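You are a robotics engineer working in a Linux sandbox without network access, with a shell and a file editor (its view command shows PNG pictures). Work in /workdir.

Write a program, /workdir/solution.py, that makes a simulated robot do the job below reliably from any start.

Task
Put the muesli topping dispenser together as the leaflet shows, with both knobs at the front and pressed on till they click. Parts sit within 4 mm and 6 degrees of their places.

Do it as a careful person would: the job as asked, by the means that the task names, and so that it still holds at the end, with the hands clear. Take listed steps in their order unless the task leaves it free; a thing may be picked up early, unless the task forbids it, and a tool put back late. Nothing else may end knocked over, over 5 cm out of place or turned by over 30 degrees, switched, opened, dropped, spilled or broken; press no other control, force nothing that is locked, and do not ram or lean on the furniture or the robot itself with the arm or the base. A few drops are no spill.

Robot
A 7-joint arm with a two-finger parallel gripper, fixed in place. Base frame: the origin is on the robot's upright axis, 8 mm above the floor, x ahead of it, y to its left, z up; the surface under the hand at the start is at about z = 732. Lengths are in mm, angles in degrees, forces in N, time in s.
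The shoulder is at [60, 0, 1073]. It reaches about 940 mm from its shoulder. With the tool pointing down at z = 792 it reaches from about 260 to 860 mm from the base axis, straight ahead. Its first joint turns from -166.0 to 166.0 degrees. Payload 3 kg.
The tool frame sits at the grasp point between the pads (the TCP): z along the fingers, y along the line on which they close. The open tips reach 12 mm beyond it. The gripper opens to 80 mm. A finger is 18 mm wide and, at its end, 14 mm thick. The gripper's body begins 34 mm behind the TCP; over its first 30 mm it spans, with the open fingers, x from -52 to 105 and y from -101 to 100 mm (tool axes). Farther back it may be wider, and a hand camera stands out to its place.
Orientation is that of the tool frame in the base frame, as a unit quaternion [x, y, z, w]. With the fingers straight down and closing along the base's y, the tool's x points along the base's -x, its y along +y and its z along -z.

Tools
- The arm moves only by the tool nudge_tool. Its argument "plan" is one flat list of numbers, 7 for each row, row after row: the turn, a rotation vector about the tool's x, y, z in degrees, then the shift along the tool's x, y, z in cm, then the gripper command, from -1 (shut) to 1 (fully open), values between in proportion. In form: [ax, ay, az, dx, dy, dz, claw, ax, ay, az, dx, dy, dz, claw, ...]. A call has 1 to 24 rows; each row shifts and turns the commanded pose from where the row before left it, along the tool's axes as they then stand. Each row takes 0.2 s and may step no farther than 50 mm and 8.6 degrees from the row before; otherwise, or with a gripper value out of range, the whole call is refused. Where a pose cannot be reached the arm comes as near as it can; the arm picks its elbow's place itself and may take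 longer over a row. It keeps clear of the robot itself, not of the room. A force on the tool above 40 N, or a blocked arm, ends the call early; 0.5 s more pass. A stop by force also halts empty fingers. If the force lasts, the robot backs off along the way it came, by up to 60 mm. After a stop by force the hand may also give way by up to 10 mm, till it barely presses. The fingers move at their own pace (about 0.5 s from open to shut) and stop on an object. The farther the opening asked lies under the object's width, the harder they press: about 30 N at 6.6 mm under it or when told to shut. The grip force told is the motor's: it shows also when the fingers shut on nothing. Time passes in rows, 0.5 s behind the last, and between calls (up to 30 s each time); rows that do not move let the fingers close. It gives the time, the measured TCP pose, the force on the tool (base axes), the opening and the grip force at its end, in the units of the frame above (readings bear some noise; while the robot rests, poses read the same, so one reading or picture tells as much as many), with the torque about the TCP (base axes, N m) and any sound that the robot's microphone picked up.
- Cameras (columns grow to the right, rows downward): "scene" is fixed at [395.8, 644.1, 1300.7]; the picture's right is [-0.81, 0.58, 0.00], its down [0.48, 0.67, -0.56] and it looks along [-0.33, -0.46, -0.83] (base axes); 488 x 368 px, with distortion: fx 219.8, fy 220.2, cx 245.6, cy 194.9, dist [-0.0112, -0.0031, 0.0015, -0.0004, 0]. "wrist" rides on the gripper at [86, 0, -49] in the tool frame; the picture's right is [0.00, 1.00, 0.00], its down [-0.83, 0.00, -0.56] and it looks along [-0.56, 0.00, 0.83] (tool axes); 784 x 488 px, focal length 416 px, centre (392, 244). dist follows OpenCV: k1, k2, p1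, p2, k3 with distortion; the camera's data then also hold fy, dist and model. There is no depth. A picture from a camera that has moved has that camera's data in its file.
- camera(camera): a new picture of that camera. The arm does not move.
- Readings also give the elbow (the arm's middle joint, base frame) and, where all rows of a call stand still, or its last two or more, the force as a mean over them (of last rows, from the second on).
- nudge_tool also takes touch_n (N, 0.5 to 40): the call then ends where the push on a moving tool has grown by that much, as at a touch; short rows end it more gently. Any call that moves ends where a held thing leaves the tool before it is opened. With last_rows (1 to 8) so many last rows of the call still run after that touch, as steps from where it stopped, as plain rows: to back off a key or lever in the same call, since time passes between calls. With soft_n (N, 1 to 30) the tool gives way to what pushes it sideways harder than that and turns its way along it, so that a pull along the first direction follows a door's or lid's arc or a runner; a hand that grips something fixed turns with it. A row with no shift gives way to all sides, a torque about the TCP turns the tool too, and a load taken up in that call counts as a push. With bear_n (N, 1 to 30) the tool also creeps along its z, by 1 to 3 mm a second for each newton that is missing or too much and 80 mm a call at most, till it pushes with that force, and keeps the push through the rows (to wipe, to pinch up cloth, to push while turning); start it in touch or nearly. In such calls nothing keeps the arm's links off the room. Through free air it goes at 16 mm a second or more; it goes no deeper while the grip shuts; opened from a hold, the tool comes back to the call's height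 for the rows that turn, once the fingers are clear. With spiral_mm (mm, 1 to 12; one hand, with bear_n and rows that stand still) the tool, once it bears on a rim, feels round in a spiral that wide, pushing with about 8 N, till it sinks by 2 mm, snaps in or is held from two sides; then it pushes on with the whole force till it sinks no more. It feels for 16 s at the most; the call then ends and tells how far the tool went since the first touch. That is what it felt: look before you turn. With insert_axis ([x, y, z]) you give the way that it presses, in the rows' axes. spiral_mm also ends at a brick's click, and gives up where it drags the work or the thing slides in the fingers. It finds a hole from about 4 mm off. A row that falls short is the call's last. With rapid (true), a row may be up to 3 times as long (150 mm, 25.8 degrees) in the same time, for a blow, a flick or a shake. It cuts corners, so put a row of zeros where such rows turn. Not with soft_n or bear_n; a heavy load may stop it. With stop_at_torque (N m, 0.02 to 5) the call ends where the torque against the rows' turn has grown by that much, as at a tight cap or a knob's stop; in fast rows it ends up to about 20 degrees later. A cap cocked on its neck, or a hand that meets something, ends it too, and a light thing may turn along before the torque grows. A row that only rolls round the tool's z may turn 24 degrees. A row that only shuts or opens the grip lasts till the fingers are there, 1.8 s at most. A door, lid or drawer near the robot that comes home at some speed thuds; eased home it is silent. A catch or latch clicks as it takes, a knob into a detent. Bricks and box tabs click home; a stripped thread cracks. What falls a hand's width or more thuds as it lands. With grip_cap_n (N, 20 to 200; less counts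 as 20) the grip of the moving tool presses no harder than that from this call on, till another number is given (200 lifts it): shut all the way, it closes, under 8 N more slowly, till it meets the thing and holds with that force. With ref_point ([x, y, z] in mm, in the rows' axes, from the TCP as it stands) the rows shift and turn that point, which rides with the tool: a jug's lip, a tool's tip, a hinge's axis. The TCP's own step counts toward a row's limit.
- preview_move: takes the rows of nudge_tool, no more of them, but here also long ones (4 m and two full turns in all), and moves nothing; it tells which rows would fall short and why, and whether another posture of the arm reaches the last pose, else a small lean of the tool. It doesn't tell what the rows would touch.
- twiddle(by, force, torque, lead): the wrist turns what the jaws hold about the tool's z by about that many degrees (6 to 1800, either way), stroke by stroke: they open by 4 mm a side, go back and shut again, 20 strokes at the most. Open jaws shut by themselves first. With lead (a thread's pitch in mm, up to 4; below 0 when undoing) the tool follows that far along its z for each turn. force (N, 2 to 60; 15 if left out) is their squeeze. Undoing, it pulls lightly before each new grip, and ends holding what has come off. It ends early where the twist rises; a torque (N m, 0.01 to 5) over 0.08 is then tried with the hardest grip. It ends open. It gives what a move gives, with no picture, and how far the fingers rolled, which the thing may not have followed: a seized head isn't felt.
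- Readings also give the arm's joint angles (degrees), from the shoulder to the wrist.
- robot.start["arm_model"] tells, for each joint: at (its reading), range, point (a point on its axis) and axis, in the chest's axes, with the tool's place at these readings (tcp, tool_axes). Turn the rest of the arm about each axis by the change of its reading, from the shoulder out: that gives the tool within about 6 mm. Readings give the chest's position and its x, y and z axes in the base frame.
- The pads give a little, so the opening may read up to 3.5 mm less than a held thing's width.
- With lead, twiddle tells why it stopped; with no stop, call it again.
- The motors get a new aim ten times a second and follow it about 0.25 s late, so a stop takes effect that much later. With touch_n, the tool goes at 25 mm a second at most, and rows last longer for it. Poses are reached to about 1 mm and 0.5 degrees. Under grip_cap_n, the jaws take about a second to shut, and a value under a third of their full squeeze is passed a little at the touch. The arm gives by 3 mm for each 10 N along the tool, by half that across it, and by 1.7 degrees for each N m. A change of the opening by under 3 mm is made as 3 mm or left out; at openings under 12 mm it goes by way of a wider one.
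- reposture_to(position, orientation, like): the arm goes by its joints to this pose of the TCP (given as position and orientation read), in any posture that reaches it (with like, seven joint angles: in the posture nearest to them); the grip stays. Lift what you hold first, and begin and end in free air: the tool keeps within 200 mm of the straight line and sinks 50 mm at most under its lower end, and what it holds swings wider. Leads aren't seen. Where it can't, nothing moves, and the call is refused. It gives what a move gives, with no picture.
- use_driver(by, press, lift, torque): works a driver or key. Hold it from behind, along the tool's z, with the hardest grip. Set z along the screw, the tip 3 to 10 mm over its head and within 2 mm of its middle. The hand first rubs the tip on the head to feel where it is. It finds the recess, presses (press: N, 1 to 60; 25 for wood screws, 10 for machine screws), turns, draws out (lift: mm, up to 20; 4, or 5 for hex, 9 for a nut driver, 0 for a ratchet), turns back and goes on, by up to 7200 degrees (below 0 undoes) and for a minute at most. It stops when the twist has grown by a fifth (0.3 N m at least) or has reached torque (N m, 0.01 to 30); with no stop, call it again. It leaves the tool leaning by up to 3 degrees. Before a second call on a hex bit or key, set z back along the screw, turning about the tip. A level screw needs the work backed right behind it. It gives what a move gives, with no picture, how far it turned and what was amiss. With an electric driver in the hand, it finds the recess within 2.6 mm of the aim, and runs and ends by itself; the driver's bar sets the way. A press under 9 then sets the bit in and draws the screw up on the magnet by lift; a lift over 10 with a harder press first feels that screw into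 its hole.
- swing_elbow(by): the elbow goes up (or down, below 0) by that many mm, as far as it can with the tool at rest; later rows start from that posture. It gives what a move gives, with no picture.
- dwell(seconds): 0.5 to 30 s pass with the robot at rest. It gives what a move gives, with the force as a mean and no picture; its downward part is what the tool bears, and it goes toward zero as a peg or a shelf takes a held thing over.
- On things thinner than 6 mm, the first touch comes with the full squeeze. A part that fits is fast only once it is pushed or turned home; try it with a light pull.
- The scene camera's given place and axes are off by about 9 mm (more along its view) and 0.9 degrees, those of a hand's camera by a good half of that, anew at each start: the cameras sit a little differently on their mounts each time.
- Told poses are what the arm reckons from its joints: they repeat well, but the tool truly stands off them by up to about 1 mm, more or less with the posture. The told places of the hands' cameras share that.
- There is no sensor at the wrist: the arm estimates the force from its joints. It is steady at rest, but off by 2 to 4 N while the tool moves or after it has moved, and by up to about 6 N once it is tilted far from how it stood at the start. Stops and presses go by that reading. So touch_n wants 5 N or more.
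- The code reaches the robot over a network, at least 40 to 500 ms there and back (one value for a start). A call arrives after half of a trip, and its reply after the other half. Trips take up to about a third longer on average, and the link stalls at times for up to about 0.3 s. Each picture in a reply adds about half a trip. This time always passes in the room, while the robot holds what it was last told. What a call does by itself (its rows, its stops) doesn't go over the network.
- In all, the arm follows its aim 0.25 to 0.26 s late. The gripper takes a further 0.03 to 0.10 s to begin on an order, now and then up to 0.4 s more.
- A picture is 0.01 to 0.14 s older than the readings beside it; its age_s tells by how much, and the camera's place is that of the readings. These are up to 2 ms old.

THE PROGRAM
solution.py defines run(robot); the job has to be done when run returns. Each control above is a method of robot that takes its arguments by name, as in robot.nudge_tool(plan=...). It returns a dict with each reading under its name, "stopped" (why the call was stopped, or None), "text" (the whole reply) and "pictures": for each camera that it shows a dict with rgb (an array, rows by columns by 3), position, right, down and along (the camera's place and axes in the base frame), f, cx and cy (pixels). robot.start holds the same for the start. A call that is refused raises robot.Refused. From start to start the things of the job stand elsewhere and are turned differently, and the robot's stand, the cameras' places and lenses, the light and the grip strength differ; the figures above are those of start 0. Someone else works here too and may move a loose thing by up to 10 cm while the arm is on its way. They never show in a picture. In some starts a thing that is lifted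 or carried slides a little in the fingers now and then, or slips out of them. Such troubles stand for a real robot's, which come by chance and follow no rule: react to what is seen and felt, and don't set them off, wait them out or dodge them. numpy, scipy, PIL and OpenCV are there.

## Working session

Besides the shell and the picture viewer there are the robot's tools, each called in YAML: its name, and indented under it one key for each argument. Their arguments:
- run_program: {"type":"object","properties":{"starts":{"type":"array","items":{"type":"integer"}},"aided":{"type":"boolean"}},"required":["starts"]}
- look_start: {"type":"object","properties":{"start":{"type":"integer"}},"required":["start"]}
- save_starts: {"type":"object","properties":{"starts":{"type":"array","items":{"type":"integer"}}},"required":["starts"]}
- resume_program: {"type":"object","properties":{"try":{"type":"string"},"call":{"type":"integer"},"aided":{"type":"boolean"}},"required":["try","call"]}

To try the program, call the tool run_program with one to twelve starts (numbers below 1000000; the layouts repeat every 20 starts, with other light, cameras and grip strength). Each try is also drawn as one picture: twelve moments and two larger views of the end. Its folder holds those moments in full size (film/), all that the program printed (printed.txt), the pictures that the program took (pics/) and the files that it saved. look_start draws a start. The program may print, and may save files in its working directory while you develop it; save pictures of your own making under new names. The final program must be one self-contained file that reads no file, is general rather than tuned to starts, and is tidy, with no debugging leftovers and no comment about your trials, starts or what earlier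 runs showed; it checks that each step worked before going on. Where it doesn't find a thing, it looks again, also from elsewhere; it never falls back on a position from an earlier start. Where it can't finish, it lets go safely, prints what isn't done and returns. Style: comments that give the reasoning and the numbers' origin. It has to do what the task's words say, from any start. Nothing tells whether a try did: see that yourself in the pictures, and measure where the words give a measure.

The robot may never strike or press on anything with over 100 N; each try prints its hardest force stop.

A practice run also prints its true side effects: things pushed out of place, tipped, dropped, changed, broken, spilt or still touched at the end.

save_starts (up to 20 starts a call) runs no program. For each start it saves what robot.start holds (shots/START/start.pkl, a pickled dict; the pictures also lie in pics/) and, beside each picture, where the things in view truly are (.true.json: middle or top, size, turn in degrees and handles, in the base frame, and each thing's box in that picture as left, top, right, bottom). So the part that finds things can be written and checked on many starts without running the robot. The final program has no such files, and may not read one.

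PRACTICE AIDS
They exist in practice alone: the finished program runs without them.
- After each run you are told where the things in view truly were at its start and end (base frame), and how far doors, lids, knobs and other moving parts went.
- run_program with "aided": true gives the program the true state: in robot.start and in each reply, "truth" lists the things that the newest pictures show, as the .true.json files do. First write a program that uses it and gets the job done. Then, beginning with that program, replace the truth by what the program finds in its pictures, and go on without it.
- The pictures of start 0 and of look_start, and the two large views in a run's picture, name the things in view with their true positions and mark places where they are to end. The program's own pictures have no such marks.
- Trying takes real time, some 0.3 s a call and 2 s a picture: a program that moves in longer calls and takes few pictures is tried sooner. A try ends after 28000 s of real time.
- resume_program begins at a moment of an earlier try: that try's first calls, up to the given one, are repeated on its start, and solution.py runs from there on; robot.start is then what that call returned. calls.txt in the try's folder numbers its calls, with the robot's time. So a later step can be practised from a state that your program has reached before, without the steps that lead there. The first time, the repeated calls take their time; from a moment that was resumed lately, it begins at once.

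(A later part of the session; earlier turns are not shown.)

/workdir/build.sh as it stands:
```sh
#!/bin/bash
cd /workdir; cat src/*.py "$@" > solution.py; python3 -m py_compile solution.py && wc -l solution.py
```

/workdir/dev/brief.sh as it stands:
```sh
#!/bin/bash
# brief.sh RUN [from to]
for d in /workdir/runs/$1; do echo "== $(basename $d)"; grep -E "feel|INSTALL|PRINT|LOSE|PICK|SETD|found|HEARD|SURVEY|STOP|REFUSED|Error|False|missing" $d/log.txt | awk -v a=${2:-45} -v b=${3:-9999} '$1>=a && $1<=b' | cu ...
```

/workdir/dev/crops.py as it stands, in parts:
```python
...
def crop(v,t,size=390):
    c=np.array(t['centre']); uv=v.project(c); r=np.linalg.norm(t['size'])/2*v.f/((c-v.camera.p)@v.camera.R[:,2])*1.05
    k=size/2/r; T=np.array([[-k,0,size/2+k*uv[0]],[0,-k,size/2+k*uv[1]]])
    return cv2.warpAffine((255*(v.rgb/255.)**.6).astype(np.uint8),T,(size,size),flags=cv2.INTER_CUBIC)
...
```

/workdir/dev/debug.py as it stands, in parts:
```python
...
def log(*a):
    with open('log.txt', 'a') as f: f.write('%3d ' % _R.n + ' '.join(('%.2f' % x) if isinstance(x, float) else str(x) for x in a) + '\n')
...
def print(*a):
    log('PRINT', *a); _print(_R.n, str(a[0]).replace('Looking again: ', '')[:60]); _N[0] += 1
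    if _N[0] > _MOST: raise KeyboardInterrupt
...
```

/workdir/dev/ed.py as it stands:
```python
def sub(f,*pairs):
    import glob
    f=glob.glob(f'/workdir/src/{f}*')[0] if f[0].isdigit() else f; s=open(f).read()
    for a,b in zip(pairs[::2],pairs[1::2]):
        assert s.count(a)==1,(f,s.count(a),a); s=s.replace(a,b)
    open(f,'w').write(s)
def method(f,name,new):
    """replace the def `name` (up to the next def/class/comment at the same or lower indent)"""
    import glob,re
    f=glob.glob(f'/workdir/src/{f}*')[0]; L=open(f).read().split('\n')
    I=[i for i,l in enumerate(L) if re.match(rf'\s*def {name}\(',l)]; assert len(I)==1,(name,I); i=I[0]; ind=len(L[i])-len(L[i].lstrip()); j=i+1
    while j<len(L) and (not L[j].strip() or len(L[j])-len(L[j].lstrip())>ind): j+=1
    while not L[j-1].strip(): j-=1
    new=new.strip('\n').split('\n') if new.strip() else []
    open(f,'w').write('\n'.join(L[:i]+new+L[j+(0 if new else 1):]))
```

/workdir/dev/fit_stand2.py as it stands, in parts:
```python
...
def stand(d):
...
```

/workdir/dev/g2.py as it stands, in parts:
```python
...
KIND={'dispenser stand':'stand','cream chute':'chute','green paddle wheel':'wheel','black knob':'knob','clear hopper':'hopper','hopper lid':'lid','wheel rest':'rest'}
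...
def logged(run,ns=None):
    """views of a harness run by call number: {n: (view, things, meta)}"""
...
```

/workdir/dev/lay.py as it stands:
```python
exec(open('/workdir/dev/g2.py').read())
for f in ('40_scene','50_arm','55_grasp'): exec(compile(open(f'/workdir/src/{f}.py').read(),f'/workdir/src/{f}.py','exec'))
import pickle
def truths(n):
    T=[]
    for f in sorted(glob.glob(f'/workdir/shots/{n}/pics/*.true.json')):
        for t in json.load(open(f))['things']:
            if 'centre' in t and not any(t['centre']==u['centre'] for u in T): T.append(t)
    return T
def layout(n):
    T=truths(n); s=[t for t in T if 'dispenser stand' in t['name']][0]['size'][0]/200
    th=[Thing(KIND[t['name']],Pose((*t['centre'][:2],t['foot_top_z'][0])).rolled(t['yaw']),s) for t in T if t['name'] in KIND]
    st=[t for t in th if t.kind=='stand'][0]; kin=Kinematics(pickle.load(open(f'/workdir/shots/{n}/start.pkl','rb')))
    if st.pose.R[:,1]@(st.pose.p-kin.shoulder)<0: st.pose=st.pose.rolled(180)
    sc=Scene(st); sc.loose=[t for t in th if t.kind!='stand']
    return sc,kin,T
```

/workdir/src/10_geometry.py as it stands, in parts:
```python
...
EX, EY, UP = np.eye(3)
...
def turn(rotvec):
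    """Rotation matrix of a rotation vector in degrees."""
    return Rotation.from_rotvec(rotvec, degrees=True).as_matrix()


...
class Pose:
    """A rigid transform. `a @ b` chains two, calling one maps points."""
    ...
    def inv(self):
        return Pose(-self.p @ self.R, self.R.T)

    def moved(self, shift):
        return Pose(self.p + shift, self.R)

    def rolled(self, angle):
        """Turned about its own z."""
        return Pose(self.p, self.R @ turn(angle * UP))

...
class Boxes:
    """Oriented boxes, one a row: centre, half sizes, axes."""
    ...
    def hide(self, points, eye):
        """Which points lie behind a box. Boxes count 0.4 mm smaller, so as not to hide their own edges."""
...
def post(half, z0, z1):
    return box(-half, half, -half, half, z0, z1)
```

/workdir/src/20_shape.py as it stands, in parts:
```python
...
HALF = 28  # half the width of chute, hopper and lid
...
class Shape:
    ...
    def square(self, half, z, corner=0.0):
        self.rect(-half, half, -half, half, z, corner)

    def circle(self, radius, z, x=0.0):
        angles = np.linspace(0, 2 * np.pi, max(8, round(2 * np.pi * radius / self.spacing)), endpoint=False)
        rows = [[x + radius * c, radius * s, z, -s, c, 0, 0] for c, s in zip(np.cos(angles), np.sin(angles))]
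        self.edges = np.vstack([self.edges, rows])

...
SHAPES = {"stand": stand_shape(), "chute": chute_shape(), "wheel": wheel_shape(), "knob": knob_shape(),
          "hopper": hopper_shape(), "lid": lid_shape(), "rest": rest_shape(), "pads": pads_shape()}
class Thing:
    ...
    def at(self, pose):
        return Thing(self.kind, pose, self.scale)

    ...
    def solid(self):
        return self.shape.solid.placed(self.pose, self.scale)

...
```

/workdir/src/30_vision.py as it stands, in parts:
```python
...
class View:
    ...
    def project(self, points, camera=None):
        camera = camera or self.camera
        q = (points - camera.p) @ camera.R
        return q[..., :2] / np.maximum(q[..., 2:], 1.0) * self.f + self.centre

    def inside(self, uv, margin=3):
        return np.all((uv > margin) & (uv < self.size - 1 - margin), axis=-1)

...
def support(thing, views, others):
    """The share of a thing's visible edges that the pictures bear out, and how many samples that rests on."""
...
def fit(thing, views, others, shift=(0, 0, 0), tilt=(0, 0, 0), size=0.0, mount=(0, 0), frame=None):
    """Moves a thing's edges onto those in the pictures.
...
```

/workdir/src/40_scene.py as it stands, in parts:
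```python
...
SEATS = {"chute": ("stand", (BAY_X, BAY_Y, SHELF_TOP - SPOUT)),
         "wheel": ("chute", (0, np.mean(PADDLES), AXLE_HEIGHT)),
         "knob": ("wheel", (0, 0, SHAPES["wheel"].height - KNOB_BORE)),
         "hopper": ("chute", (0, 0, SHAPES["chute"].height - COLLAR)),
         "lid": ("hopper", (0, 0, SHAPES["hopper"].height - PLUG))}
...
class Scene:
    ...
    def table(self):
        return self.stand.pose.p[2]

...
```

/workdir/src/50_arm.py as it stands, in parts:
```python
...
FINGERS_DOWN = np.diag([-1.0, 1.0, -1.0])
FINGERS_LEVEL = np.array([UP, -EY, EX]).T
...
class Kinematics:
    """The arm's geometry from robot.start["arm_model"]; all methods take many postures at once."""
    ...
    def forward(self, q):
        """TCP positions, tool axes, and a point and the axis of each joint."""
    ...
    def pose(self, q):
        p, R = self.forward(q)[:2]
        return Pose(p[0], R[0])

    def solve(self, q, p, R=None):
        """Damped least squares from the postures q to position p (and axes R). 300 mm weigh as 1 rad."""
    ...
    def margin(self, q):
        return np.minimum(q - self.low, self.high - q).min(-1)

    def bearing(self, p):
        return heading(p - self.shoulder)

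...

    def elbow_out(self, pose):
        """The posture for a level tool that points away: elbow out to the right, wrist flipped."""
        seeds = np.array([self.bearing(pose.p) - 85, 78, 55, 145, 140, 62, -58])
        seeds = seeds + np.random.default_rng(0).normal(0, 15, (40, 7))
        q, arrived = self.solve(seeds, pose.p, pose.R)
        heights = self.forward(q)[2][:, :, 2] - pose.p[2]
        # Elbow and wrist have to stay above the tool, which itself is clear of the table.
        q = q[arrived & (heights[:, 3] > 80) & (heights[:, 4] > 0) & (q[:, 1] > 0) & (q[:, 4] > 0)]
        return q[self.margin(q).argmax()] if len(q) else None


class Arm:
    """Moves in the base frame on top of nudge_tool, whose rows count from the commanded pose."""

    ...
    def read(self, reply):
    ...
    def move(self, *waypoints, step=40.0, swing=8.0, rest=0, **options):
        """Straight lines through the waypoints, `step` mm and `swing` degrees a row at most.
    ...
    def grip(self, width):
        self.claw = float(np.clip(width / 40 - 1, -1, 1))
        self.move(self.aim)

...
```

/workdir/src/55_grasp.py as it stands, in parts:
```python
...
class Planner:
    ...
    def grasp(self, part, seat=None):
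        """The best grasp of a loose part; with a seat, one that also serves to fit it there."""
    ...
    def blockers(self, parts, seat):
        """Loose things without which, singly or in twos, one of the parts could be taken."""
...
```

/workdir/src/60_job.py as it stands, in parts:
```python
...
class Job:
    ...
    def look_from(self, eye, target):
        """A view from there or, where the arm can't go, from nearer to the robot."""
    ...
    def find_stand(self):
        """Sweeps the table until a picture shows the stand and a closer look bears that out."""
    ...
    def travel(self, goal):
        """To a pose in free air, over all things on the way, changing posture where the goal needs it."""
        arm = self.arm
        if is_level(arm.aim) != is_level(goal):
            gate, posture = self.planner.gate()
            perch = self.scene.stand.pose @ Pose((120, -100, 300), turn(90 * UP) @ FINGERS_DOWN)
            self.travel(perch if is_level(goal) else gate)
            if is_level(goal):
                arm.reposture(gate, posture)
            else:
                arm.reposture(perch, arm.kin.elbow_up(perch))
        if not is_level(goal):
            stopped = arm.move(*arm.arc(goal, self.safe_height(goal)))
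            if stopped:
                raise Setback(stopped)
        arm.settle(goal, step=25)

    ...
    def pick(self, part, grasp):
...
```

```bash
cd /workdir; dev/brief.sh '021*'; grep -h " level " runs/021*/log.txt | cut -c1-170
```

```text
== 021_start1
 [-0.44] I53 [-0.42] | 67 chute 1.3 [-1.20] I78 touch [0.07] | 92 wheel 0.0 [-0.14] I105 [-0.10] | 126 wheel 0.0 [0.24] I143 [0.34] | 163 knob 0.0
179     follow False knob@[ 222.8 -105.6   13.5] t0 y10 0.13/108 moved 0.0 err [ 67.2 -15.3  -1.4]
179 LOSE knob@[ 222.8 -105.6   13.5] t0 y10 err [ 67.2 -15.3  -1.4]
179     follow False knob@[ 222.8 -105.6   13.5] t0 y10 0.13/108 moved 0.0 err [ 67.2 -15.3  -1.4]
179 LOSE knob@[ 222.8 -105.6   13.5] t0 y10 err [ 67.2 -15.3  -1.4]
179 PRINT Looking again: something has been moved.
180 SURVEY [ 222.8 -105.6   13.5]
192   found loose knob@[ 166.  -145.1   15.3] t0 y10 0.76/309 err [-0.3 -0.5  0.4]
192   missing {} bare 103 | 192 knob 0.7 touch [2.75]
201 LOSE knob@[ 165.9 -145.    14.7] t0 y10 err [-0.3 -0.4 -0.1]
201 PRINT Looking again: the fingers have missed the knob.
202 SURVEY [ 165.9 -145.    14.7]
216   found loose knob@[ 166.3 -144.6   14.4] t0 y20 0.76/327 err [ 0.3 -0.4 -0.5]
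216   missing {} bare 183 | 216 knob 0.7 [2.16] I227
238 STOP nudge_tool stopped in row 5: the arm was blocked (forearm on something outside); the commanded pose i
238 PRINT Looking again: stopped in row 5: the arm was blocked (forearm on something outside); the commanded p I239
245 STOP nudge_tool stopped in row 5: the arm was blocked (forearm on something outside); the commanded pose i
245 PRINT Looking again: stopped in row 5: the arm was blocked (forearm on something outside); the commanded p I246
252 STOP nudge_tool stopped in row 5: the arm was blocked (forearm on something outside); the commanded pose i
252 PRINT Looking again: stopped in row 5: the arm was blocked (forearm on something outside); the commanded p
== 021_start10
 [-0.36] I55 [-0.21] | 69 hopper 0.7 [0.19]
 80 SETDOWN [0.30]
 89 SURVEY [161.8  86.2  54.9]
101     follow False hopper@[ 49.2   5.5 168.1] t0 y-47 0.25/444 moved 0.0 err [-135.9   25.9  113.2]
101   found loose hopper@[161.6  86.4  55.2] t0 y24 0.78/486 err [-0.2 -1.8  0.3]
101   missing {} bare 37 | 101 chute 1.7 [0.84] I112 [-0.46] | 126 wheel 0.0 [0.09] I139 [0.34] | 159 wheel 0.0 [-0.32] I176 [0.17] | 196 knob 0.0 [0.82] I213 [0.90] snap | 244 knob 0.0 [0.30] I261 [1.17] snap | 296 hopper 0.0 [0.52] I313 [0.14] | 327 hopper 0.0 [0.19] I338 [0.10] | 352 lid 1.3 [0.43] I363 [0.39] | 377 lid 0.7 [0.08] I388 [1.70]
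402 PRINT Looking again: something is not where it was.
403 SURVEY [-50.    6.4 229.7]
415   missing {} bare 45
423 PRINT The dispenser is assembled and both knobs have clicked.
== 021_start3
 [-0.30] I53 [-0.11] | 67 chute 1.7 [0.09] I78 [-0.33] | 94 wheel 0.0 [1.09] I105 [-0.03] | 125 wheel 0.0 [0.31] I142 [-0.48] | 162 knob 0.0 [0.57] I179 [0.38] snap | 211 knob 0.0 [0.57] I228
241 PRINT Looking again: something is not where it was.
242 SURVEY [-48.6   4.7  85.9]
260   missing {} bare 188 I260 touch [2.64] snap | 292 hopper 0.0 [0.47] I309 [0.29] | 323 hopper 0.0 [1.07] I334 [0.39] | 348 lid 0.7 [0.54] I359 [1.52] | 373 lid 0.0 [-0.39]
384 STOP nudge_tool stopped in row 4: the held thing left the tool; the commanded pose is now the measured one
384 PRINT Looking again: stopped in row 4: the held thing left the tool; the commanded pose is now the measure
385 PRINT Looking again: the lid has slipped out.
386 SURVEY [362.2  68.4  45.9]
398   found loose lid@[363.   67.5  11.7] t178 y33 0.88/91 err [-1.9 -2.  -6. ]
398   missing {} bare 259 | 398 lid 12.4 [-0.04]
409 SETDOWN touch [7.21]
421 SURVEY [-380.4 -120.2   35. ]
433   found loose lid@[-381.9 -130.2   11.8] t178 y31 0.87/117 err [-0.6 -0.8 -5.9]
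433   missing {} bare 397 | 433 lid 12.4 touch [5.49]
442 LOSE lid@[-381.7 -130.4   11. ] t178 y31 err [-0.6 -1.1 -6.7]
442 PRINT Looking again: the fingers have missed the lid.
443 SURVEY [-381.7 -130.4   11. ]
455   found loose lid@[-382.2 -130.    12.1] t178 y31 0.87/104 err [-0.6 -0.5 -5.6]
455   missing {} bare 533 | 455 lid 12.5 [-0.42]
466 SETDOWN [1.63]
475 SURVEY [-512.2 -115.2   18. ]
487   found loose lid@[-511.2 -118.5    8.2] t179 y40 0.94/104 err [ 0.2 -1.  -5.5]
487   missing {} bare 607
487 LOSE lid@[-511.2 -118.5    8.2] t179 y40 err [ 0.2 -1.  -5.5]
487 PRINT Looking again: there is no way to take the lid.
== 021_start33
 [-0.61] I53 [0.14] | 67 hopper 0.0 [0.51]
 78 SETDOWN touch [4.01]
 89 SURVEY [-348.7 -133.7   58.4]
101   found loose hopper@[-347.9 -133.4   58.5] t0 y46 0.75/471 err [-0.4 -0.9  0.6]
101   missing {} bare 43 | 101 chute 1.3 [0.35] I112 [0.21] | 128 wheel 0.0 [0.04] I141
156 STOP nudge_tool stopped in row 13: the arm was blocked (forearm on something outside); the commanded pose  [4.78]
162 STOP nudge_tool stopped in row 13: the arm was blocked (forearm on something outside); the commanded pose  [4.78] touch [40.03] touch [22.23] touch [14.98]
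183 PRINT Looking again: the wheel doesn't go in. I184 touch [11.58] touch [14.11] touch [12.05]
210 PRINT Looking again: the wheel can't be fitted as it is held.
211 SETDOWN touch [8.14]
226 SURVEY [228.5 -25.3  55. ]
238     green False wheel@[49.4 -3.1 95.1] t90 y-95 0.01 err [-19.6 167.7  75.1]
238   found loose wheel@[214.9  30.7  19.5] t90 y121 0.68/375 err [-0.1 -0.1 -0.4]
238   missing {} bare 49 | 238 wheel 0.0 [0.09] I249 [0.13] | 269 lid 0.0 [0.44]
288 SETDOWN
291     follow False wheel@[215.2  30.7  19.5] t90 y121 0.08/120 moved 0.0 err [ 6.9 -8.1 -0.4]
291 LOSE wheel@[215.2  30.7  19.5] t90 y121 err [ 6.9 -8.1 -0.4] [0.96]
297 SURVEY [215.2  30.7  19.5]
309     green False wheel@[49.4 -2.6 94.7] t90 y-95 0.03 err [  -7.2 -100.    -0.3]
309     green False wheel@[49.4 -2.6 94.7] t90 y-95 0.03 err [  -7.2 -100.    -0.3]
309   found loose lid@[445.8  67.4  20.1] t180 y62 0.82/52 err [-5.   9.1  6.1]
309   found loose wheel@[208.8  23.   19.2] t91 y147 0.61/375 err [-0.2 -1.  -0.8]
309   missing {} bare 92 | 309 lid 0.0 [0.05]
320 SETDOWN
324 STOP nudge_tool stopped in row 5: the held thing left the tool; the commanded pose is now the measured one thud
324 PRINT Looking again: stopped in row 5: the held thing left the tool; the commanded pose is now the measure
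325 PRINT Looking again: the lid has slipped out.
326 SURVEY [358.3  96.4 151.1]
340   found loose lid@[325.4  70.4  12.6] t179 y76 0.89/91 err [-1.8 -1.2 -5.4]
340   missing {} bare 221 | 340 wheel 7.7 [-0.39]
351 SETDOWN [0.55]
360 SURVEY [ 455.3 -108.1   37.6]
372   found loose wheel@[444.5 -99.6  12.9] t89 y124 0.62/372 err [-0.3 -0.6 -2.1]
372   missing {} bare 447
372 LOSE wheel@[444.5 -99.6  12.9] t89 y124 err [-0.3 -0.6 -2.1]
372 PRINT Looking again: there is no way to take the wheel.
== 021_start5
 [-0.51] I53 [-0.40] | 67 chute 0.0 [0.18] I80 [0.03] | 94 wheel 0.0 [0.70] I107 [-0.31] | 128 wheel 0.0 [0.08] I145 [-0.41] | 165 knob 0.0 [0.70] I182 [1.41] snap | 215 knob 0.0 [0.31] I232 [1.65] snap | 263 hopper 0.0 [0.07] I280 [0.18] | 294 hopper 0.0 [0.38] I305
306 STOP nudge_tool stopped in row 4: the held thing left the tool; the commanded pose is now the measured one
306 PRINT Looking again: stopped in row 4: the held thing left the tool; the commanded pose is now the measure
307 PRINT Looking again: the hopper has slipped out.
308 SURVEY [-363.2   62.   206.2]
320   found loose hopper@[-385.9  152.7   39.8] t92 y-1 0.56/453 err [ 0.3 11.4  2.5]
320   missing {} bare 62 | 320 hopper 5.6
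328     follow False hopper@[-385.7  152.2   38.6] t92 y-1 0.40/134 moved 0.0 err [ 0.  10.9  1.3]
328 LOSE hopper@[-385.7  152.2   38.6] t92 y-1 err [ 0.  10.9  1.3]
328 PRINT Looking again: something has been moved.
329 SURVEY [-385.7  152.2   38.6]
341   missing {'hopper': 1} bare 62
341 SURVEY [0. 0. 0.]
353     follow False hopper@[-50.9   4.6 171.6] t0 y-41 0.24/452 moved 0.0 err [-77.1  65.6   0.2]
353   found loose hopper@[ 84.8 233.   39.7] t90 y26 0.61/225 err [ 175.2  148.8 -131.7]
353   missing {} bare 117 | 353 hopper 3.0
363     follow False hopper@[ 94.5 237.8  34.7] t88 y26 0.12/72 moved 0.0 err [ 185.7  146.1 -136.8]
363 LOSE hopper@[ 94.5 237.8  34.7] t88 y26 err [ 185.7  146.1 -136.8]
363 PRINT Looking again: something has been moved.
364 SURVEY [ 94.5 237.8  34.7]
372 PRINT Looking again: the arm falls short of its goal.
== 021_start8
 [-0.82] I53 [-0.42] | 67 chute 2.0 [0.36] I80 [-0.35] | 95 wheel 0.0 [0.30] I109 [-0.04] | 130 wheel 0.0 [0.62] I148 [-0.18] | 169 knob 0.0 [0.75] I187 [1.76] snap | 218 knob 0.0 [0.40] I236 [1.41] snap | 267 hopper 0.0 [0.11] I285 [0.16] | 299 hopper 0.0 [0.48] I312 [-0.07] | 328 lid 1.3 [-0.28] I341 [0.85] | 359 lid 0.0 [-0.12] I372 [0.85]
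396 PRINT The dispenser is assembled and both knobs have clicked.
227   level [-45.   83.4  59.9 135.8 143.1  54.4 -58.5] margin 16 wrist [  26.6 -269.5  143. ] bulge [  89.1 -270.5   40.5] elbow [ 234.8 -544.5  330.8]
275   level [-52.8  80.9  61.7 130.4 136.   43.5 -48.9] margin 18 wrist [ 115.  -267.7  155.6] bulge [ 194.  -268.5   65.3] elbow [ 243.2 -585.8  347. ]
193   level [-47.6  83.6  57.2 143.  142.8  61.7 -62.2] margin 15 wrist [  30.  -268.4  135. ] bulge [  85.9 -269.    28.8] elbow [ 278.5 -507.2  323.6]
274   level [-57.5  80.9  58.9 138.8 135.3  50.3 -52.8] margin 18 wrist [ 118.5 -267.   142.7] bulge [ 190.8 -265.7   47. ] elbow [ 288.9 -560.5  340.6]
196   level [-51.3  82.9  54.4 149.7 135.4  56.6 -61.6] margin 16 wrist [  26.9 -270.6  139.7] bulge [  83.7 -271.2   34. ] elbow [ 253.4 -530.   328.5]
246   level [-59.2  76.4  58.  144.7 128.9  46.2 -47.5] margin 23 wrist [ 115.4 -270.1  157.6] bulge [ 196.3 -270.5   68.9] elbow [ 250.6 -572.2  369. ]
202   level [-27.8  87.8  62.1 134.2 155.9  75.1 -68.3] margin 8 wrist [  26.1 -273.7  137. ] bulge [  70.8 -274.6   25.6] elbow [ 339.9 -444.1  300.7]
251   level [-42.5  83.9  61.7 135.4 150.5  62.6 -63.2] margin 14 wrist [ 131.8 -273.7  144. ] bulge [ 186.4 -274.5   37.2] elbow [ 386.7 -513.9  321.8]
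```

```bash
cd /workdir && cat > /tmp/p.py <<'E'
exec(open('/workdir/dev/lay.py').read())
kin=Kinematics(pickle.load(open('shots/1/start.pkl','rb'))); print(kin.low,kin.high)
rng=np.random.default_rng(0); seeds=rng.uniform(kin.low,kin.high,(500,7))
np.set_printoptions(precision=0)
for pitch,roll in ((0,0),(10,0),(20,0),(0,25),(0,-25),(30,180),(40,180),(50,180)):
  print('pitch',pitch,'roll',roll)
  for r in (460,690):
    S=Pose(kin.shoulder*(1,1,0)+turn(30*UP)@EX*r+738*UP).rolled(30-90)
    T=S@Pose((-52,-45,100),turn(-pitch*EX)@turn(90*UP)@FINGERS_LEVEL@turn(roll*UP))
    q,ok=kin.solve(seeds,T.p,T.R); q=q[ok]; _,_,P,A=kin.forward(q)
    low=np.minimum(np.minimum(P[:,5,2]+80*A[:,5,2],P[:,5,2])-50,P[:,3,2]-90)-738; m=kin.margin(q)
    side=np.sign(S.inv()(P[:,3])[:,0]); fam=side*10+np.where(np.abs(q[:,4])>90,2,1)*np.sign(q[:,4])
    out=[]
    for f in np.unique(fam):
        i=np.flatnonzero((fam==f)&(q[:,1]>0))
        if len(i):
            sc=np.minimum(m[i],low[i]-25); b=i[sc.argmax()]; out.append((sc.max(),'%s m%.0f low%.0f'%(' '.join('%.0f'%x for x in q[b]),m[b],low[b])))
    print('  ',r,' | '.join(s for v,s in sorted(out)[::-1][:3] if v>3))
E
python3 /tmp/p.py
```

```text
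[-164.  -99. -164.    6. -164.  -33. -209.] [164.  99. 164. 174. 164. 179. 119.]
pitch 0 roll 0
   460 145 80 -52 157 -126 50 59 m17 low96 | -48 63 46 163 143 87 -52 m11 low40
   690 103 74 -59 122 -148 55 46 m16 low111 | -33 75 59 125 157 65 -52 m7 low40
pitch 10 roll 0
   460 150 85 -55 157 -144 40 74 m14 low109 | -67 80 52 163 148 66 -72 m11 low38
   690 111 88 -67 120 -161 40 70 m3 low115
pitch 20 roll 0
   460 131 50 -64 161 -159 50 46 m5 low178
   690 
pitch 0 roll 25
   460 131 63 -50 159 -130 66 72 m15 low110 | -49 65 47 163 142 86 -29 m11 low37
   690 101 71 -57 123 -150 57 68 m14 low114 | -35 79 60 125 155 64 -30 m9 low34
pitch 0 roll -25
   460 146 82 -52 157 -126 49 35 m17 low94 | -50 65 47 162 141 86 -79 m12 low37
   690 105 78 -61 122 -147 53 24 m17 low108 | -33 76 59 125 156 65 -78 m8 low39
pitch 30 roll 180
   460 
   690 -30 63 62 121 -161 42 112 m3 low118
pitch 40 roll 180
   460 153 91 -62 160 158 47 -58 m6 low147 | -62 60 73 161 -158 52 106 m6 low142
   690 107 77 -68 118 143 35 -77 m21 low168 | -30 63 63 118 -143 37 98 m21 low131
pitch 50 roll 180
   460 136 57 -72 155 144 33 -85 m19 low203 | -59 54 76 158 -141 45 101 m16 low168
   690 89 51 -50 112 121 18 -83 m43 low202 | -29 63 63 117 -124 37 82 m36 low150 | 44 36 -9 127 0 -22 8 m11 low145
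```

```bash
cd /workdir && cat > /tmp/p.py <<'E'
exec(open('/workdir/dev/lay.py').read())
for r in sorted(glob.glob('runs/02[01]*')):
    m=json.load(open(r+'/meta.json')); T={}
    for v in m[:14]:
        for t in v['truth']: T.setdefault(t['name'],t)
    s=T['dispenser stand']['size'][0]/200; z=T['dispenser stand']['foot_top_z'][0]
    print(r[5:],s,[(k,T[k]['size'],np.array(T[k]['foot_top_z'])-z) for k in T if k in('chute tray','wheel tray')])
print({k:(t.get('size')) for k,t in T.items() if k not in KIND})
L=logged('021_start5',[320,328]); L2=logged('021_start3',[398,403,404,405,406])
ims=[v.rgb for v,_,_ in list(L.values())+list(L2.values())][:4]
Image.fromarray(np.vstack([np.hstack(ims[:2]),np.hstack(ims[2:])])).save('/tmp/a.png')
print([t for t in L[320][2]['truth'] if 'hopper' in t['name']])
E
python3 /tmp/p.py
```

```text
020_start1 1.05 [('wheel tray', [283.0, 316.0, 12.0], array([ 0., 11.])), ('chute tray', [283.0, 316.0, 12.0], array([ 0., 11.]))]
020_start2 0.98 [('wheel tray', [279.0, 326.0, 12.0], array([ 0., 12.])), ('chute tray', [279.0, 326.0, 12.0], array([ 0., 12.]))]
020_start34 1.005 [('wheel tray', [289.0, 348.0, 12.0], array([ 0., 12.])), ('chute tray', [289.0, 348.0, 12.0], array([ 0., 12.]))]
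021_start1 1.05 [('wheel tray', [283.0, 316.0, 12.0], array([ 0., 11.])), ('chute tray', [283.0, 316.0, 12.0], array([ 0., 11.]))]
021_start10 0.955 [('chute tray', [263.0, 333.0, 13.0], array([ 0., 12.])), ('wheel tray', [263.0, 333.0, 13.0], array([ 0., 12.]))]
021_start3 0.935 [('chute tray', [291.0, 312.0, 12.0], array([ 0., 12.])), ('wheel tray', [291.0, 312.0, 12.0], array([ 0., 12.]))]
021_start33 0.95 [('chute tray', [254.0, 342.0, 12.0], array([ 0., 12.])), ('wheel tray', [254.0, 342.0, 12.0], array([ 0., 12.]))]
021_start5 0.975 [('wheel tray', [284.0, 352.0, 11.0], array([ 0., 11.])), ('chute tray', [284.0, 352.0, 11.0], array([ 0., 11.]))]
021_start8 1.04 [('wheel tray', [277.0, 316.0, 12.0], array([ 0., 12.])), ('chute tray', [277.0, 316.0, 12.0], array([ 0., 12.]))]
{'wheel tray': [277.0, 316.0, 12.0], 'chute tray': [277.0, 316.0, 12.0], 'topping dispenser leaflet': [398.0, 182.0, 251.0]}
[{'name': 'clear hopper', 'centre': [279.0, 717.0, 773.0], 'size': [55.0, 55.0, 111.0], 'yaw': 0.0, 'tilt': 85, 'foot_top_z': [739.0, 807.0]}, {'name': 'hopper lid', 'centre': [696.0, 260.0, 754.0], 'size': [55.0, 55.0, 29.0], 'yaw': -39.0, 'tilt': 0, 'foot_top_z': [739.0, 769.0]}, {'name': 'clear hopper', 'centre': [512.0, 331.0, 907.0], 'size': [55.0, 55.0, 111.0], 'yaw': -41.0, 'tilt': 0, 'foot_top_z': [851.0, 962.0]}, {'name': 'hopper lid', 'centre': [781.0, 191.0, 754.0], 'size': [55.0, 55.0, 29.0], 'yaw': -39.0, 'tilt': 0, 'foot_top_z': [739.0, 769.0]}]
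```

View /tmp/a.png

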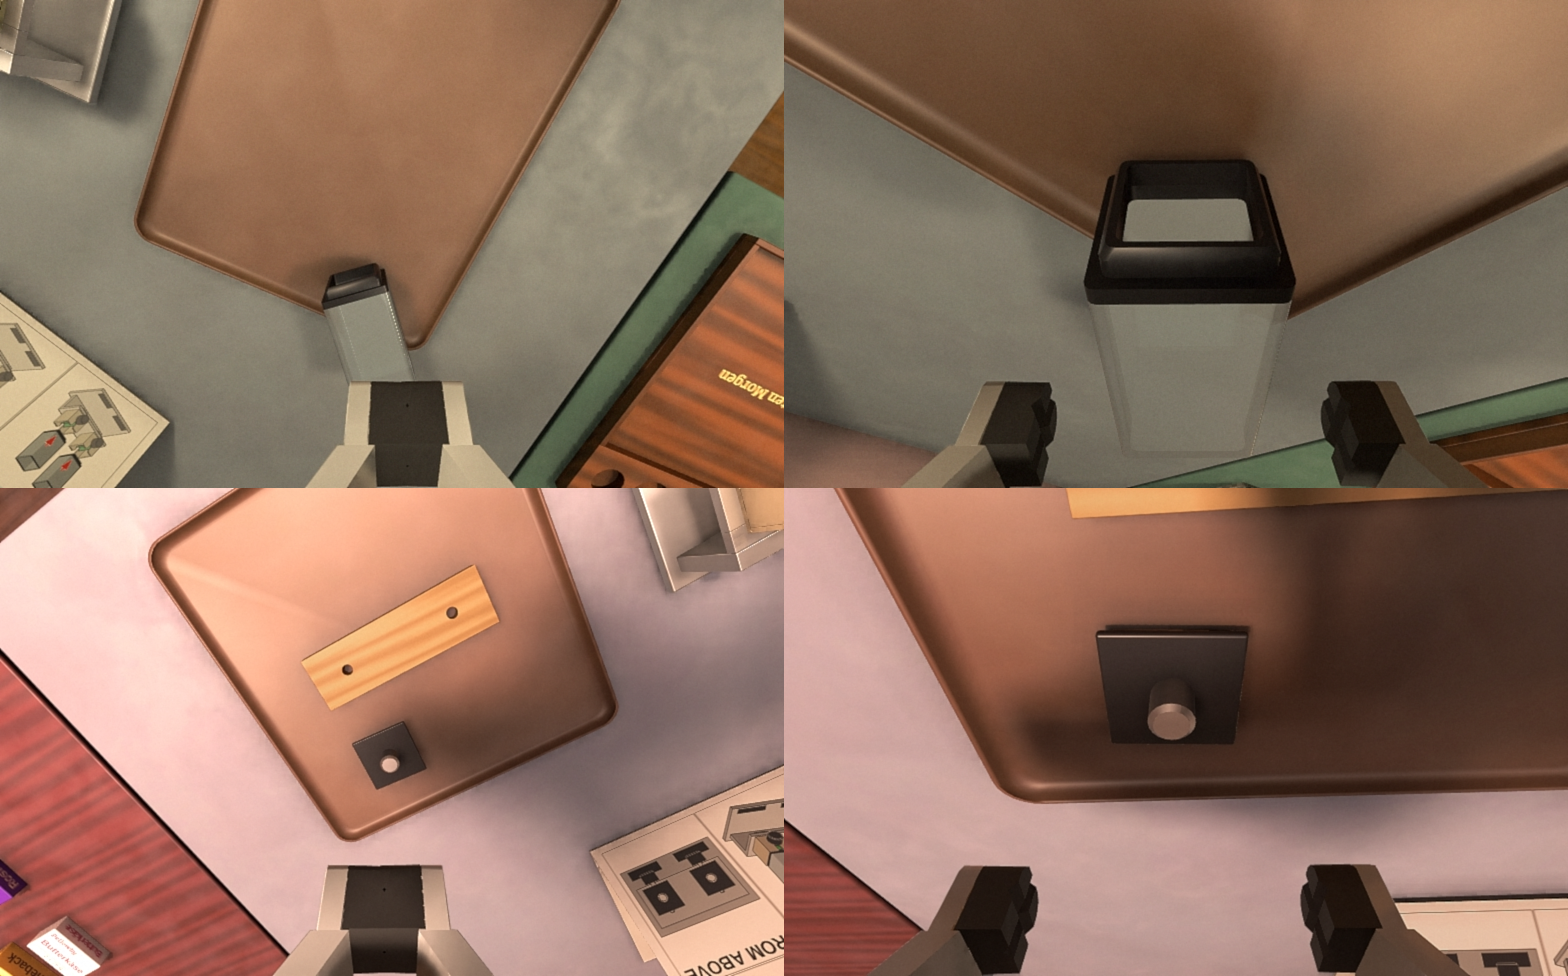

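```bash
cd /workdir && python3 - <<'E'
exec(open('dev/ed.py').read())
method('50','elbow_out','''
    def elbow_out(self, pose):
        """The posture for a level tool that points away, or None.

        The wrist is flipped and the elbow is out to the left, which turns the forearm's bulge upwards.
        """
        seeds = np.array([self.bearing(pose.p) - 90, -75, 125, 145, -138, 55, 52])
        q, arrived = self.solve(seeds + np.random.default_rng(0).normal(0, 15, (40, 7)), pose.p, pose.R)
        heights = self.forward(q)[2][:, :, 2] - pose.p[2]
        # Elbow and wrist have to stay above the tool, which itself is clear of the table.
        q = q[arrived & (heights[:, 3] > 80) & (heights[:, 4] > 0) & (q[:, 1] < 0) & (q[:, 4] < 0)]
        return q[self.margin(q).argmax()] if len(q) else None
''')
sub('60','Pose((120, -100, 300)','Pose((0, -100, 300)')
E
cat > dev/drop.py <<'E'


def _run(robot):
    job = Job(robot); job.find_stand(); sc, arm, P = job.scene, job.arm, job.planner; S = sc.stand.pose
    rng = np.random.default_rng(int(abs(robot.start['position'][0]) * 10))
    spots = {'lid': [(-60, -150), (330, 70)], 'knob': [(230, -130), (330, -130)], 'chute': [(-330, -100), (-240, -100)], 'hopper': [(-320, 40)], 'wheel': [(50, -150)]}
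    for kind in ('hopper', 'chute', 'lid', 'wheel', 'knob'):
        for x, y in spots[kind]:
            try:
                for t in [t for t in sc.loose if t.kind == kind]:
                    g = P.grasp(t)
                    if g: break
                else: continue
                sc.doubts = []; job.pick(t, g)
                p = S((x, y, 140)); R = turn((arm.kin.bearing(p) - 90) * UP) @ FINGERS_DOWN
                job.travel(Pose(p + 60 * UP, R))
                arm.move(Pose(p + 60 * UP, R @ turn(rng.uniform(75, 85) * EY)), step=30); arm.move(arm.aim.moved(-rng.uniform(40, 80) * UP), rest=2)
                sc.held = None; arm.grip(80); arm.move(arm.aim.moved(100 * UP), Pose(p + 120 * UP, R))
            except Setback as e: log(e); sc.held = None; arm.grip(80); arm.move(arm.aim.moved(100 * UP))
    sc.loose = []; log('VIEWS')
    for c in ((-290, -30, 30), (0, -130, 30), (290, -30, 30)):
        c = S(c); F = Pose(c).rolled(arm.kin.bearing(c))
        for e in ((-180, -110, 320), (-180, 110, 320), (-100, 0, 320), (-60, -160, 230), (-60, 160, 230), (-130, 0, 230)):
            job.look_from(F(e), c)
E
./build.sh dev/debug.py dev/drop.py; python3 -c "
exec(open('/workdir/dev/lay.py').read())
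R=FINGERS_DOWN@turn(80*EY);print(R)"
```

```text
1673 solution.py
[[-0.17  0.   -0.98]
 [ 0.    1.    0.  ]
 [ 0.98  0.   -0.17]]
```

run_program:
  starts: [2,8,34]
  aided: true

```text
start 2: the program ran to its end; ended at 513 s after 271 calls; force stops 0; side effects: none; picture: runs/022_start2/film.png
truly, at the start (base frame, mm): cream chute middle [77.0, 725.0, 785.0], turned -86.0 degrees; green paddle wheel middle [623.0, 379.0, 796.0], turned -45.0 degrees; clear hopper middle [159.0, 775.0, 806.0], turned -56.0 degrees; hopper lid middle [686.0, 446.0, 765.0], turned -45.0 degrees; cream chute middle [187.0, 660.0, 785.0], turned 157.0 degrees; green paddle wheel middle [696.0, 307.0, 796.0], turned -45.0 degrees; clear hopper middle [248.0, 737.0, 806.0], turned -33.0 degrees; hopper lid middle [763.0, 371.0, 765.0], turned -45.0 degrees; black knob middle [557.0, 315.0, 761.0], turned 135.0 degrees; black knob middle [633.0, 240.0, 761.0], turned 135.0 degrees
truly, at the end (base frame, mm): cream chute middle [184.0, 597.0, 785.0], turned -31.0 degrees; green paddle wheel middle [338.0, 416.0, 761.0], turned 167.0 degrees; clear hopper middle [147.0, 819.0, 777.0], turned 76.0 degrees; hopper lid middle [257.0, 540.0, 761.0], turned -33.0 degrees; cream chute middle [63.0, 657.0, 777.0], turned 87.0 degrees; green paddle wheel middle [696.0, 307.0, 796.0], turned -45.0 degrees; clear hopper middle [248.0, 737.0, 806.0], turned -33.0 degrees; hopper lid middle [716.0, 543.0, 767.0], turned -35.0 degrees; black knob middle [640.0, 154.0, 765.0], turned -165.0 degrees; black knob middle [623.0, 191.0, 761.0], turned 2.0 degrees; wheel rest middle [660.0, 343.0, 758.0], turned -45.0 degrees; wheel tray middle [660.0, 343.0, 752.0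], turned -45.0 degrees; dispenser stand middle [412.0, 549.0, 784.0], turned -35.0 degrees

start 8: the program ran to its end; ended at 433 s after 278 calls; force stops 0; side effects: md knob1 on the floor; md lid0 was dropped, not set down; md lid1 was dropped, not set down; md chute0 was dropped, not set down; md wheel0 was dropped, not set down; picture: runs/022_start8/film.png
truly, at the start (base frame, mm): cream chute middle [296.0, 667.0, 788.0], turned -72.0 degrees; green paddle wheel middle [653.0, 259.0, 798.0], turned -50.0 degrees; clear hopper middle [335.0, 748.0, 809.0], turned -142.0 degrees; hopper lid middle [721.0, 317.0, 766.0], turned -50.0 degrees; cream chute middle [360.0, 600.0, 788.0], turned -57.0 degrees; green paddle wheel middle [722.0, 177.0, 798.0], turned -50.0 degrees; clear hopper middle [409.0, 672.0, 809.0], turned -110.0 degrees; hopper lid middle [790.0, 235.0, 766.0], turned -50.0 degrees; black knob middle [585.0, 201.0, 762.0], turned 130.0 degrees; black knob middle [654.0, 119.0, 762.0], turned 130.0 degrees; dispenser stand middle [541.0, 450.0, 787.0], turned -55.0 degrees; wheel rest middle [687.0, 218.0, 759.0], turned -50.0 degrees
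truly, at the end (base frame, mm): cream chute middle [405.0, 595.0, 788.0], turned -91.0 degrees; green paddle wheel middle [432.0, 344.0, 763.0], turned -144.0 degrees; clear hopper middle [311.0, 759.0, 809.0], turned -119.0 degrees; hopper lid middle [810.0, 291.0, 771.0], turned 27.0 degrees; cream chute middle [238.0, 641.0, 784.0], turned -147.0 degrees; green paddle wheel middle [722.0, 177.0, 798.0], turned -50.0 degrees; clear hopper middle [389.0, 722.0, 809.0], turned 144.0 degrees; hopper lid middle [372.0, 480.0, 768.0], turned 66.0 degrees; black knob middle [966.0, -12.0, 761.0], turned -158.0 degrees; wheel rest middle [687.0, 218.0, 759.0], turned -50.0 degrees; wheel tray middle [687.0, 218.0, 752.0], turned -50.0 degrees; dispenser stand middle [541.0, 450.0, 787.0], turned -55.0 degrees

start 34: the program ran to its end; ended at 357 s after 239 calls; force stops 1, the hardest at 54 N; side effects: none; picture: runs/022_start34/film.png
truly, at the start (base frame, mm): cream chute middle [66.0, 691.0, 784.0], turned 83.0 degrees; green paddle wheel middle [542.0, 340.0, 794.0], turned -42.0 degrees; clear hopper middle [133.0, 766.0, 805.0], turned -73.0 degrees; hopper lid middle [606.0, 415.0, 763.0], turned -42.0 degrees; cream chute middle [139.0, 638.0, 784.0], turned -27.0 degrees; green paddle wheel middle [508.0, 296.0, 788.0], turned 42.0 degrees; clear hopper middle [218.0, 709.0, 805.0], turned 71.0 degrees; hopper lid middle [688.0, 340.0, 763.0], turned -42.0 degrees; black knob middle [474.0, 269.0, 759.0], turned 138.0 degrees; black knob middle [556.0, 194.0, 759.0], turned 138.0 degrees; dispenser stand middle [392.0, 498.0, 783.0], turned -41.0 degrees; wheel rest middle [581.0, 305.0, 756.0], turned -42.0 degrees; wheel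 tray middle [581.0, 305.0, 750.0], turned -42.0 degrees; topping dispenser leaflet middle [592.0, 706.0, 875.0], turned -43.0 degrees
truly, at the end (base frame, mm): cream chute middle [114.0, 586.0, 846.0], turned -28.0 degrees; green paddle wheel middle [324.0, 361.0, 760.0], turned -138.0 degrees; clear hopper middle [108.0, 751.0, 776.0], turned 158.0 degrees; hopper lid middle [676.0, 361.0, 763.0], turned -130.0 degrees; cream chute middle [119.0, 586.0, 784.0], turned -28.0 degrees; green paddle wheel middle [508.0, 296.0, 788.0], turned 42.0 degrees; clear hopper middle [219.0, 710.0, 805.0], turned 71.0 degrees; hopper lid middle [227.0, 481.0, 759.0], turned -118.0 degrees; black knob middle [474.0, 269.0, 759.0], turned 138.0 degrees; black knob middle [517.0, 204.0, 762.0], turned 43.0 degrees; wheel rest middle [581.0, 305.0, 756.0], turned -42.0 degrees; wheel tray middle [581.0, 305.0, 750.0], turned -42.0 degrees; dispenser stand middle [392.0, 498.0, 783.0], turned -41.0 degrees
```

```bash
cd /workdir && grep -hE "STOP|VIEWS|Error" runs/022*/log.txt | cut -c1-120; cat > /tmp/p.py <<'E'
exec(open('/workdir/dev/lay.py').read())
tiles=[]
for r in ('022_start2','022_start8','022_start34'):
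    m=json.load(open(f'runs/{r}/meta.json')); L=logged(r,[x['n'] for x in m[-18:]]); T={}
    for v,th,x in L.values():
        for t in x['truth']:
            if KIND.get(t['name']) in SEATS: T.setdefault((KIND[t['name']],*np.round(np.array(t['centre'])/8)),t)
    st=th[0]; print(r,[(k[0],t['tilt'],int(t['centre'][2]-st.pose.p[2])) for k,t in T.items()])
    for k,t in T.items():
        if t['tilt']<20: continue
        c=np.array(t['centre']); vs=sorted([v for v,_,_ in L.values() if v.inside(v.project(c),60) and not v.blockers.hide(c[None],v.camera.p)[0]],key=lambda v:np.linalg.norm(v.camera.p-c))
        for v in vs[:1]:
            h=max(t['size'])*.8*v.f/((c-v.camera.p)@v.camera.R[:,2]); u=v.project(c); tiles.append(np.array(Image.fromarray((255*(v.rgb/255)**.7).astype(np.uint8)).crop((*(u-h),*(u+h))).resize((220,220),Image.BICUBIC)))
tiles+=[tiles[0]*0]*(-len(tiles)%6); Image.fromarray(np.vstack([np.hstack(tiles[i:i+6]) for i in range(0,len(tiles),6)])).save('/tmp/a.png')
E
python3 /tmp/p.py
```

```text
194 VIEWS
 59 STOP nudge_tool stopped in row 2: the force on the tool passed its limit at 54 N (the readings are from after the st
160 VIEWS
201 VIEWS
022_start2 [('chute', 180, 38), ('wheel', 90, 14), ('hopper', 90, 30), ('lid', 0, 14), ('chute', 90, 30), ('wheel', 0, 49), ('hopper', 0, 59), ('lid', 17, 20), ('knob', 21, 18), ('knob', 0, 14)]
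022_start8 [('chute', 180, 42), ('wheel', 90, 17), ('hopper', 0, 63), ('lid', 12, 25), ('chute', 87, 38), ('wheel', 0, 52), ('hopper', 0, 63), ('lid', 12, 22), ('knob', 90, 15), ('knob', 180, -727)]
022_start34 [('chute', 79, 102), ('wheel', 90, 16), ('hopper', 90, 32), ('lid', 0, 19), ('chute', 0, 40), ('wheel', 0, 44), ('hopper', 0, 61), ('lid', 0, 15), ('knob', 0, 15), ('knob', 90, 18)]
```

View /tmp/a.png

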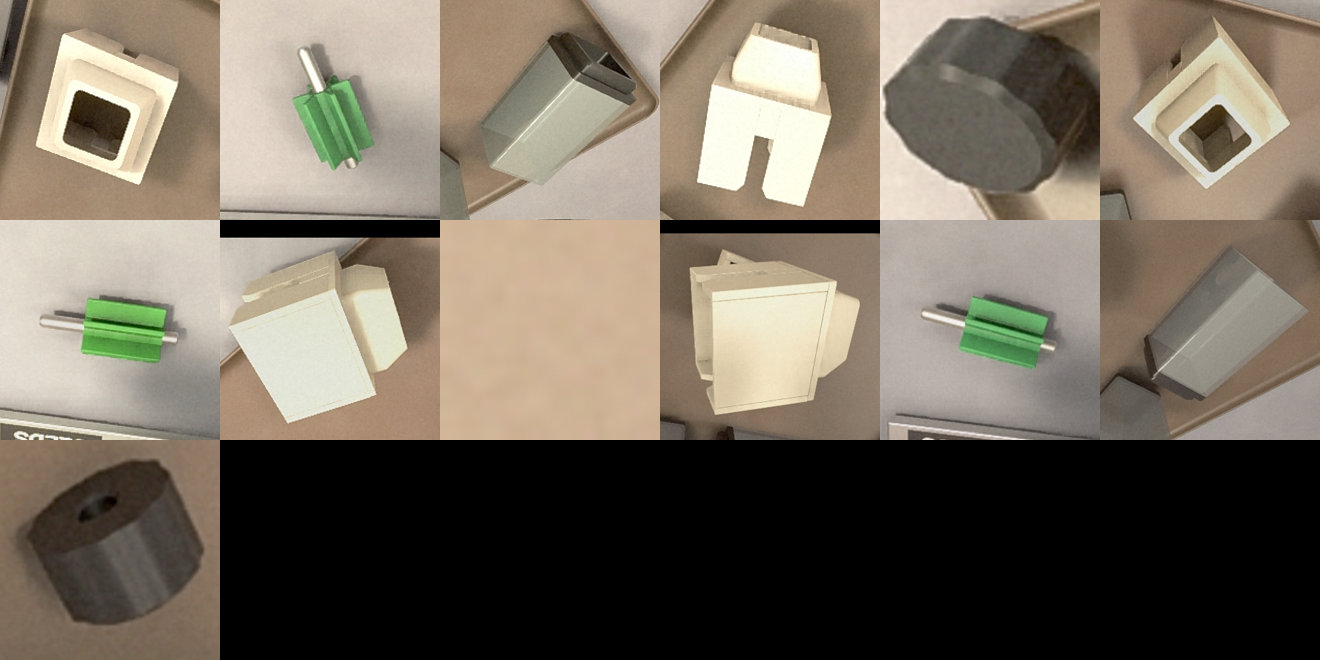

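```bash
cd /workdir && cat > dev/fallen.py <<'E'
exec(open('/workdir/dev/lay.py').read())
def fallen_data(r):
    m=json.load(open(f'/workdir/runs/{r}/meta.json')); L=logged(r,[x['n'] for x in m[-18:]]); T={}
    for v,th,x in L.values():
        for t in x['truth']:
            if KIND.get(t['name']) in SEATS and t['centre'][2]>600: T.setdefault((KIND[t['name']],*np.round(np.array(t['centre'])/8)),t)
    return [v for v,_,_ in L.values()],th[0],list(T.values())
def views_of(V,c): return [v for v in V if v.inside(v.project(c),40) and np.linalg.norm(v.camera.p-c)<430]
def true_pose(t,V,st,n=40):
    k=KIND[t['name']]; c=np.array(t['centre']); vs=views_of(V,c); rng=np.random.default_rng(0); C=[]
    for yaw,roll in itertools.product(range(0,360,4),(0,30) if k=='wheel' else (0,90) if k=='chute' else (0,) if t['tilt']>60 or k=='knob' else range(0,90,10)):
        R=turn(yaw*UP)@turn(t['tilt']*EX)@turn(roll*UP); a=Thing(k,Pose(R=R),st.scale); a.pose.p+=c-a.middle; s,m=support(a,vs[:2],Boxes()); C.append((s,a))
    C=[fit(a,vs,Boxes(),(1,1,1),(2,2,2))[0] for s,a in sorted(C,key=lambda x:-x[0])[:8]]
    return max(C,key=lambda a:(lambda s,m:(s-.35)*m)(*support(a,vs,Boxes()))),vs
E
cat > /tmp/p.py <<'E'
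exec(open('/workdir/dev/fallen.py').read())
D={}; out={}
for r in ('022_start2','022_start8','022_start34'):
    V,st,T=fallen_data(r); out[r]=[]
    for t in T:
        if t['tilt']<10 or not views_of(V,np.array(t['centre'])): continue
        a,vs=true_pose(t,V,st); print(r,a.kind,t['tilt'],len(vs),'%.2f/%d'%support(a,vs,Boxes()),a.middle-t['centre']); D.setdefault(a.kind,[]).append((a,vs)); out[r].append((a.kind,a.pose.p,a.pose.R))
pickle.dump(out,open('dev/fallen.pkl','wb'))
def scan(kind,make,xs,ys,solid):
    print(kind,'    ',' '.join('%4.1f'%x for x in xs))
    for y in ys:
        row=[]
        for x in xs:
            s=copy.copy(SHAPES[kind]); s.edges=np.zeros((0,7)); s.solid=solid(x,y); make(s,x,y); tot=np.zeros(2)
            for a,vs in D[kind]:
                t=a.at(a.pose); t.shape=s; sh,c=support(t,vs,Boxes()); tot+=(sh*(c+2),c)
            row.append(tot[0]/max(tot[1],1))
        print('   z %4.1f'%y,' '.join('%4.0f'%(100*v) for v in row))
scan('chute',lambda s,x,y:s.square(x,y,3),np.arange(12,22.1,.75),(0,2,12,14,16,18),lambda x,y:post(HALF,22,72)+post(x,y,22))
scan('hopper',lambda s,x,y:s.square(x,y,3),np.arange(17,25.1,.75),(0,2,4,6),lambda x,y:post(HALF,9,114)+post(x,y,9))
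scan('knob',lambda s,x,y:s.circle(x,y),[3.5,4,4.5,5,5.5,6,13,13.5,14,14.5,15,15.5],(0,1,22),lambda x,y:SHAPES['knob'].solid)
E
python3 /tmp/p.py
```

```text
022_start2 chute 180 9 0.78/806 [ 0.11 -0.53  0.46]
022_start2 wheel 90 6 0.67/797 [ 0.51 -0.56 -0.02]
022_start2 hopper 90 4 0.66/584 [0.12 0.29 0.16]
022_start2 chute 90 6 0.74/827 [ 0.15 -0.55  0.18]
022_start2 lid 17 2 0.77/125 [0.57 0.7  0.5 ]
022_start2 knob 21 4 0.65/419 [ 0.2  -0.48 -0.32]
022_start8 chute 180 7 0.85/599 [-0.1   0.34  0.08]
022_start8 wheel 90 6 0.69/765 [-0.26 -0.66 -0.06]
022_start8 lid 12 4 0.80/340 [0.42 0.33 0.51]
022_start8 chute 87 6 0.73/732 [0.36 0.16 0.28]
022_start8 lid 12 7 0.77/590 [ 0.01 -0.61  0.97]
022_start34 chute 79 6 0.78/733 [ 0.07 -0.24  0.6 ]
022_start34 wheel 90 6 0.65/772 [ 0.37 -0.41 -0.57]
022_start34 hopper 90 5 0.67/664 [ 0.6  -0.14 -0.31]
022_start34 knob 90 6 0.67/585 [-0.39 -0.76 -0.12]
chute      12.0 12.8 13.5 14.2 15.0 15.8 16.5 17.2 18.0 18.8 19.5 20.2 21.0 21.8
   z  0.0   60   74   52   32   47   76   74   48   30   26   25   21   19   18
   z  2.0   36   40   38   32   33   37   36   33   31   30   26   23   20   15
   z 12.0   23   23   22   20   20   17   15   17   20   17   18   25   27   24
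   z 14.0   23   21   19   20   20   17   14   14   18   20   20   27   34   31
   z 16.0   25   21   20   21   22   19   14   13   19   24   27   32   35   34
   z 18.0   21   19   20   24   25   23   18   17   22   29   34   35   34   36
hopper      17.0 17.8 18.5 19.2 20.0 20.8 21.5 22.2 23.0 23.8 24.5
   z  0.0   44   48   54   59   65   66   69   72   61   52   42
   z  2.0   26   27   26   27   22   23   25   25   32   39   42
   z  4.0   16   21   20   21   17   17   18   17   19   20   23
   z  6.0   20   19   16   17   19   21   22   22   20   21   22
knob       3.5  4.0  4.5  5.0  5.5  6.0 13.0 13.5 14.0 14.5 15.0 15.5
   z  0.0   39   43   55   52   51   47   53   54   56   64   70   56
   z  1.0    0    0    0    0    0    0    0    0   27   37   45   47
   z 22.0   21   23   19   23   21   21   62   58   52   39   32   29
```

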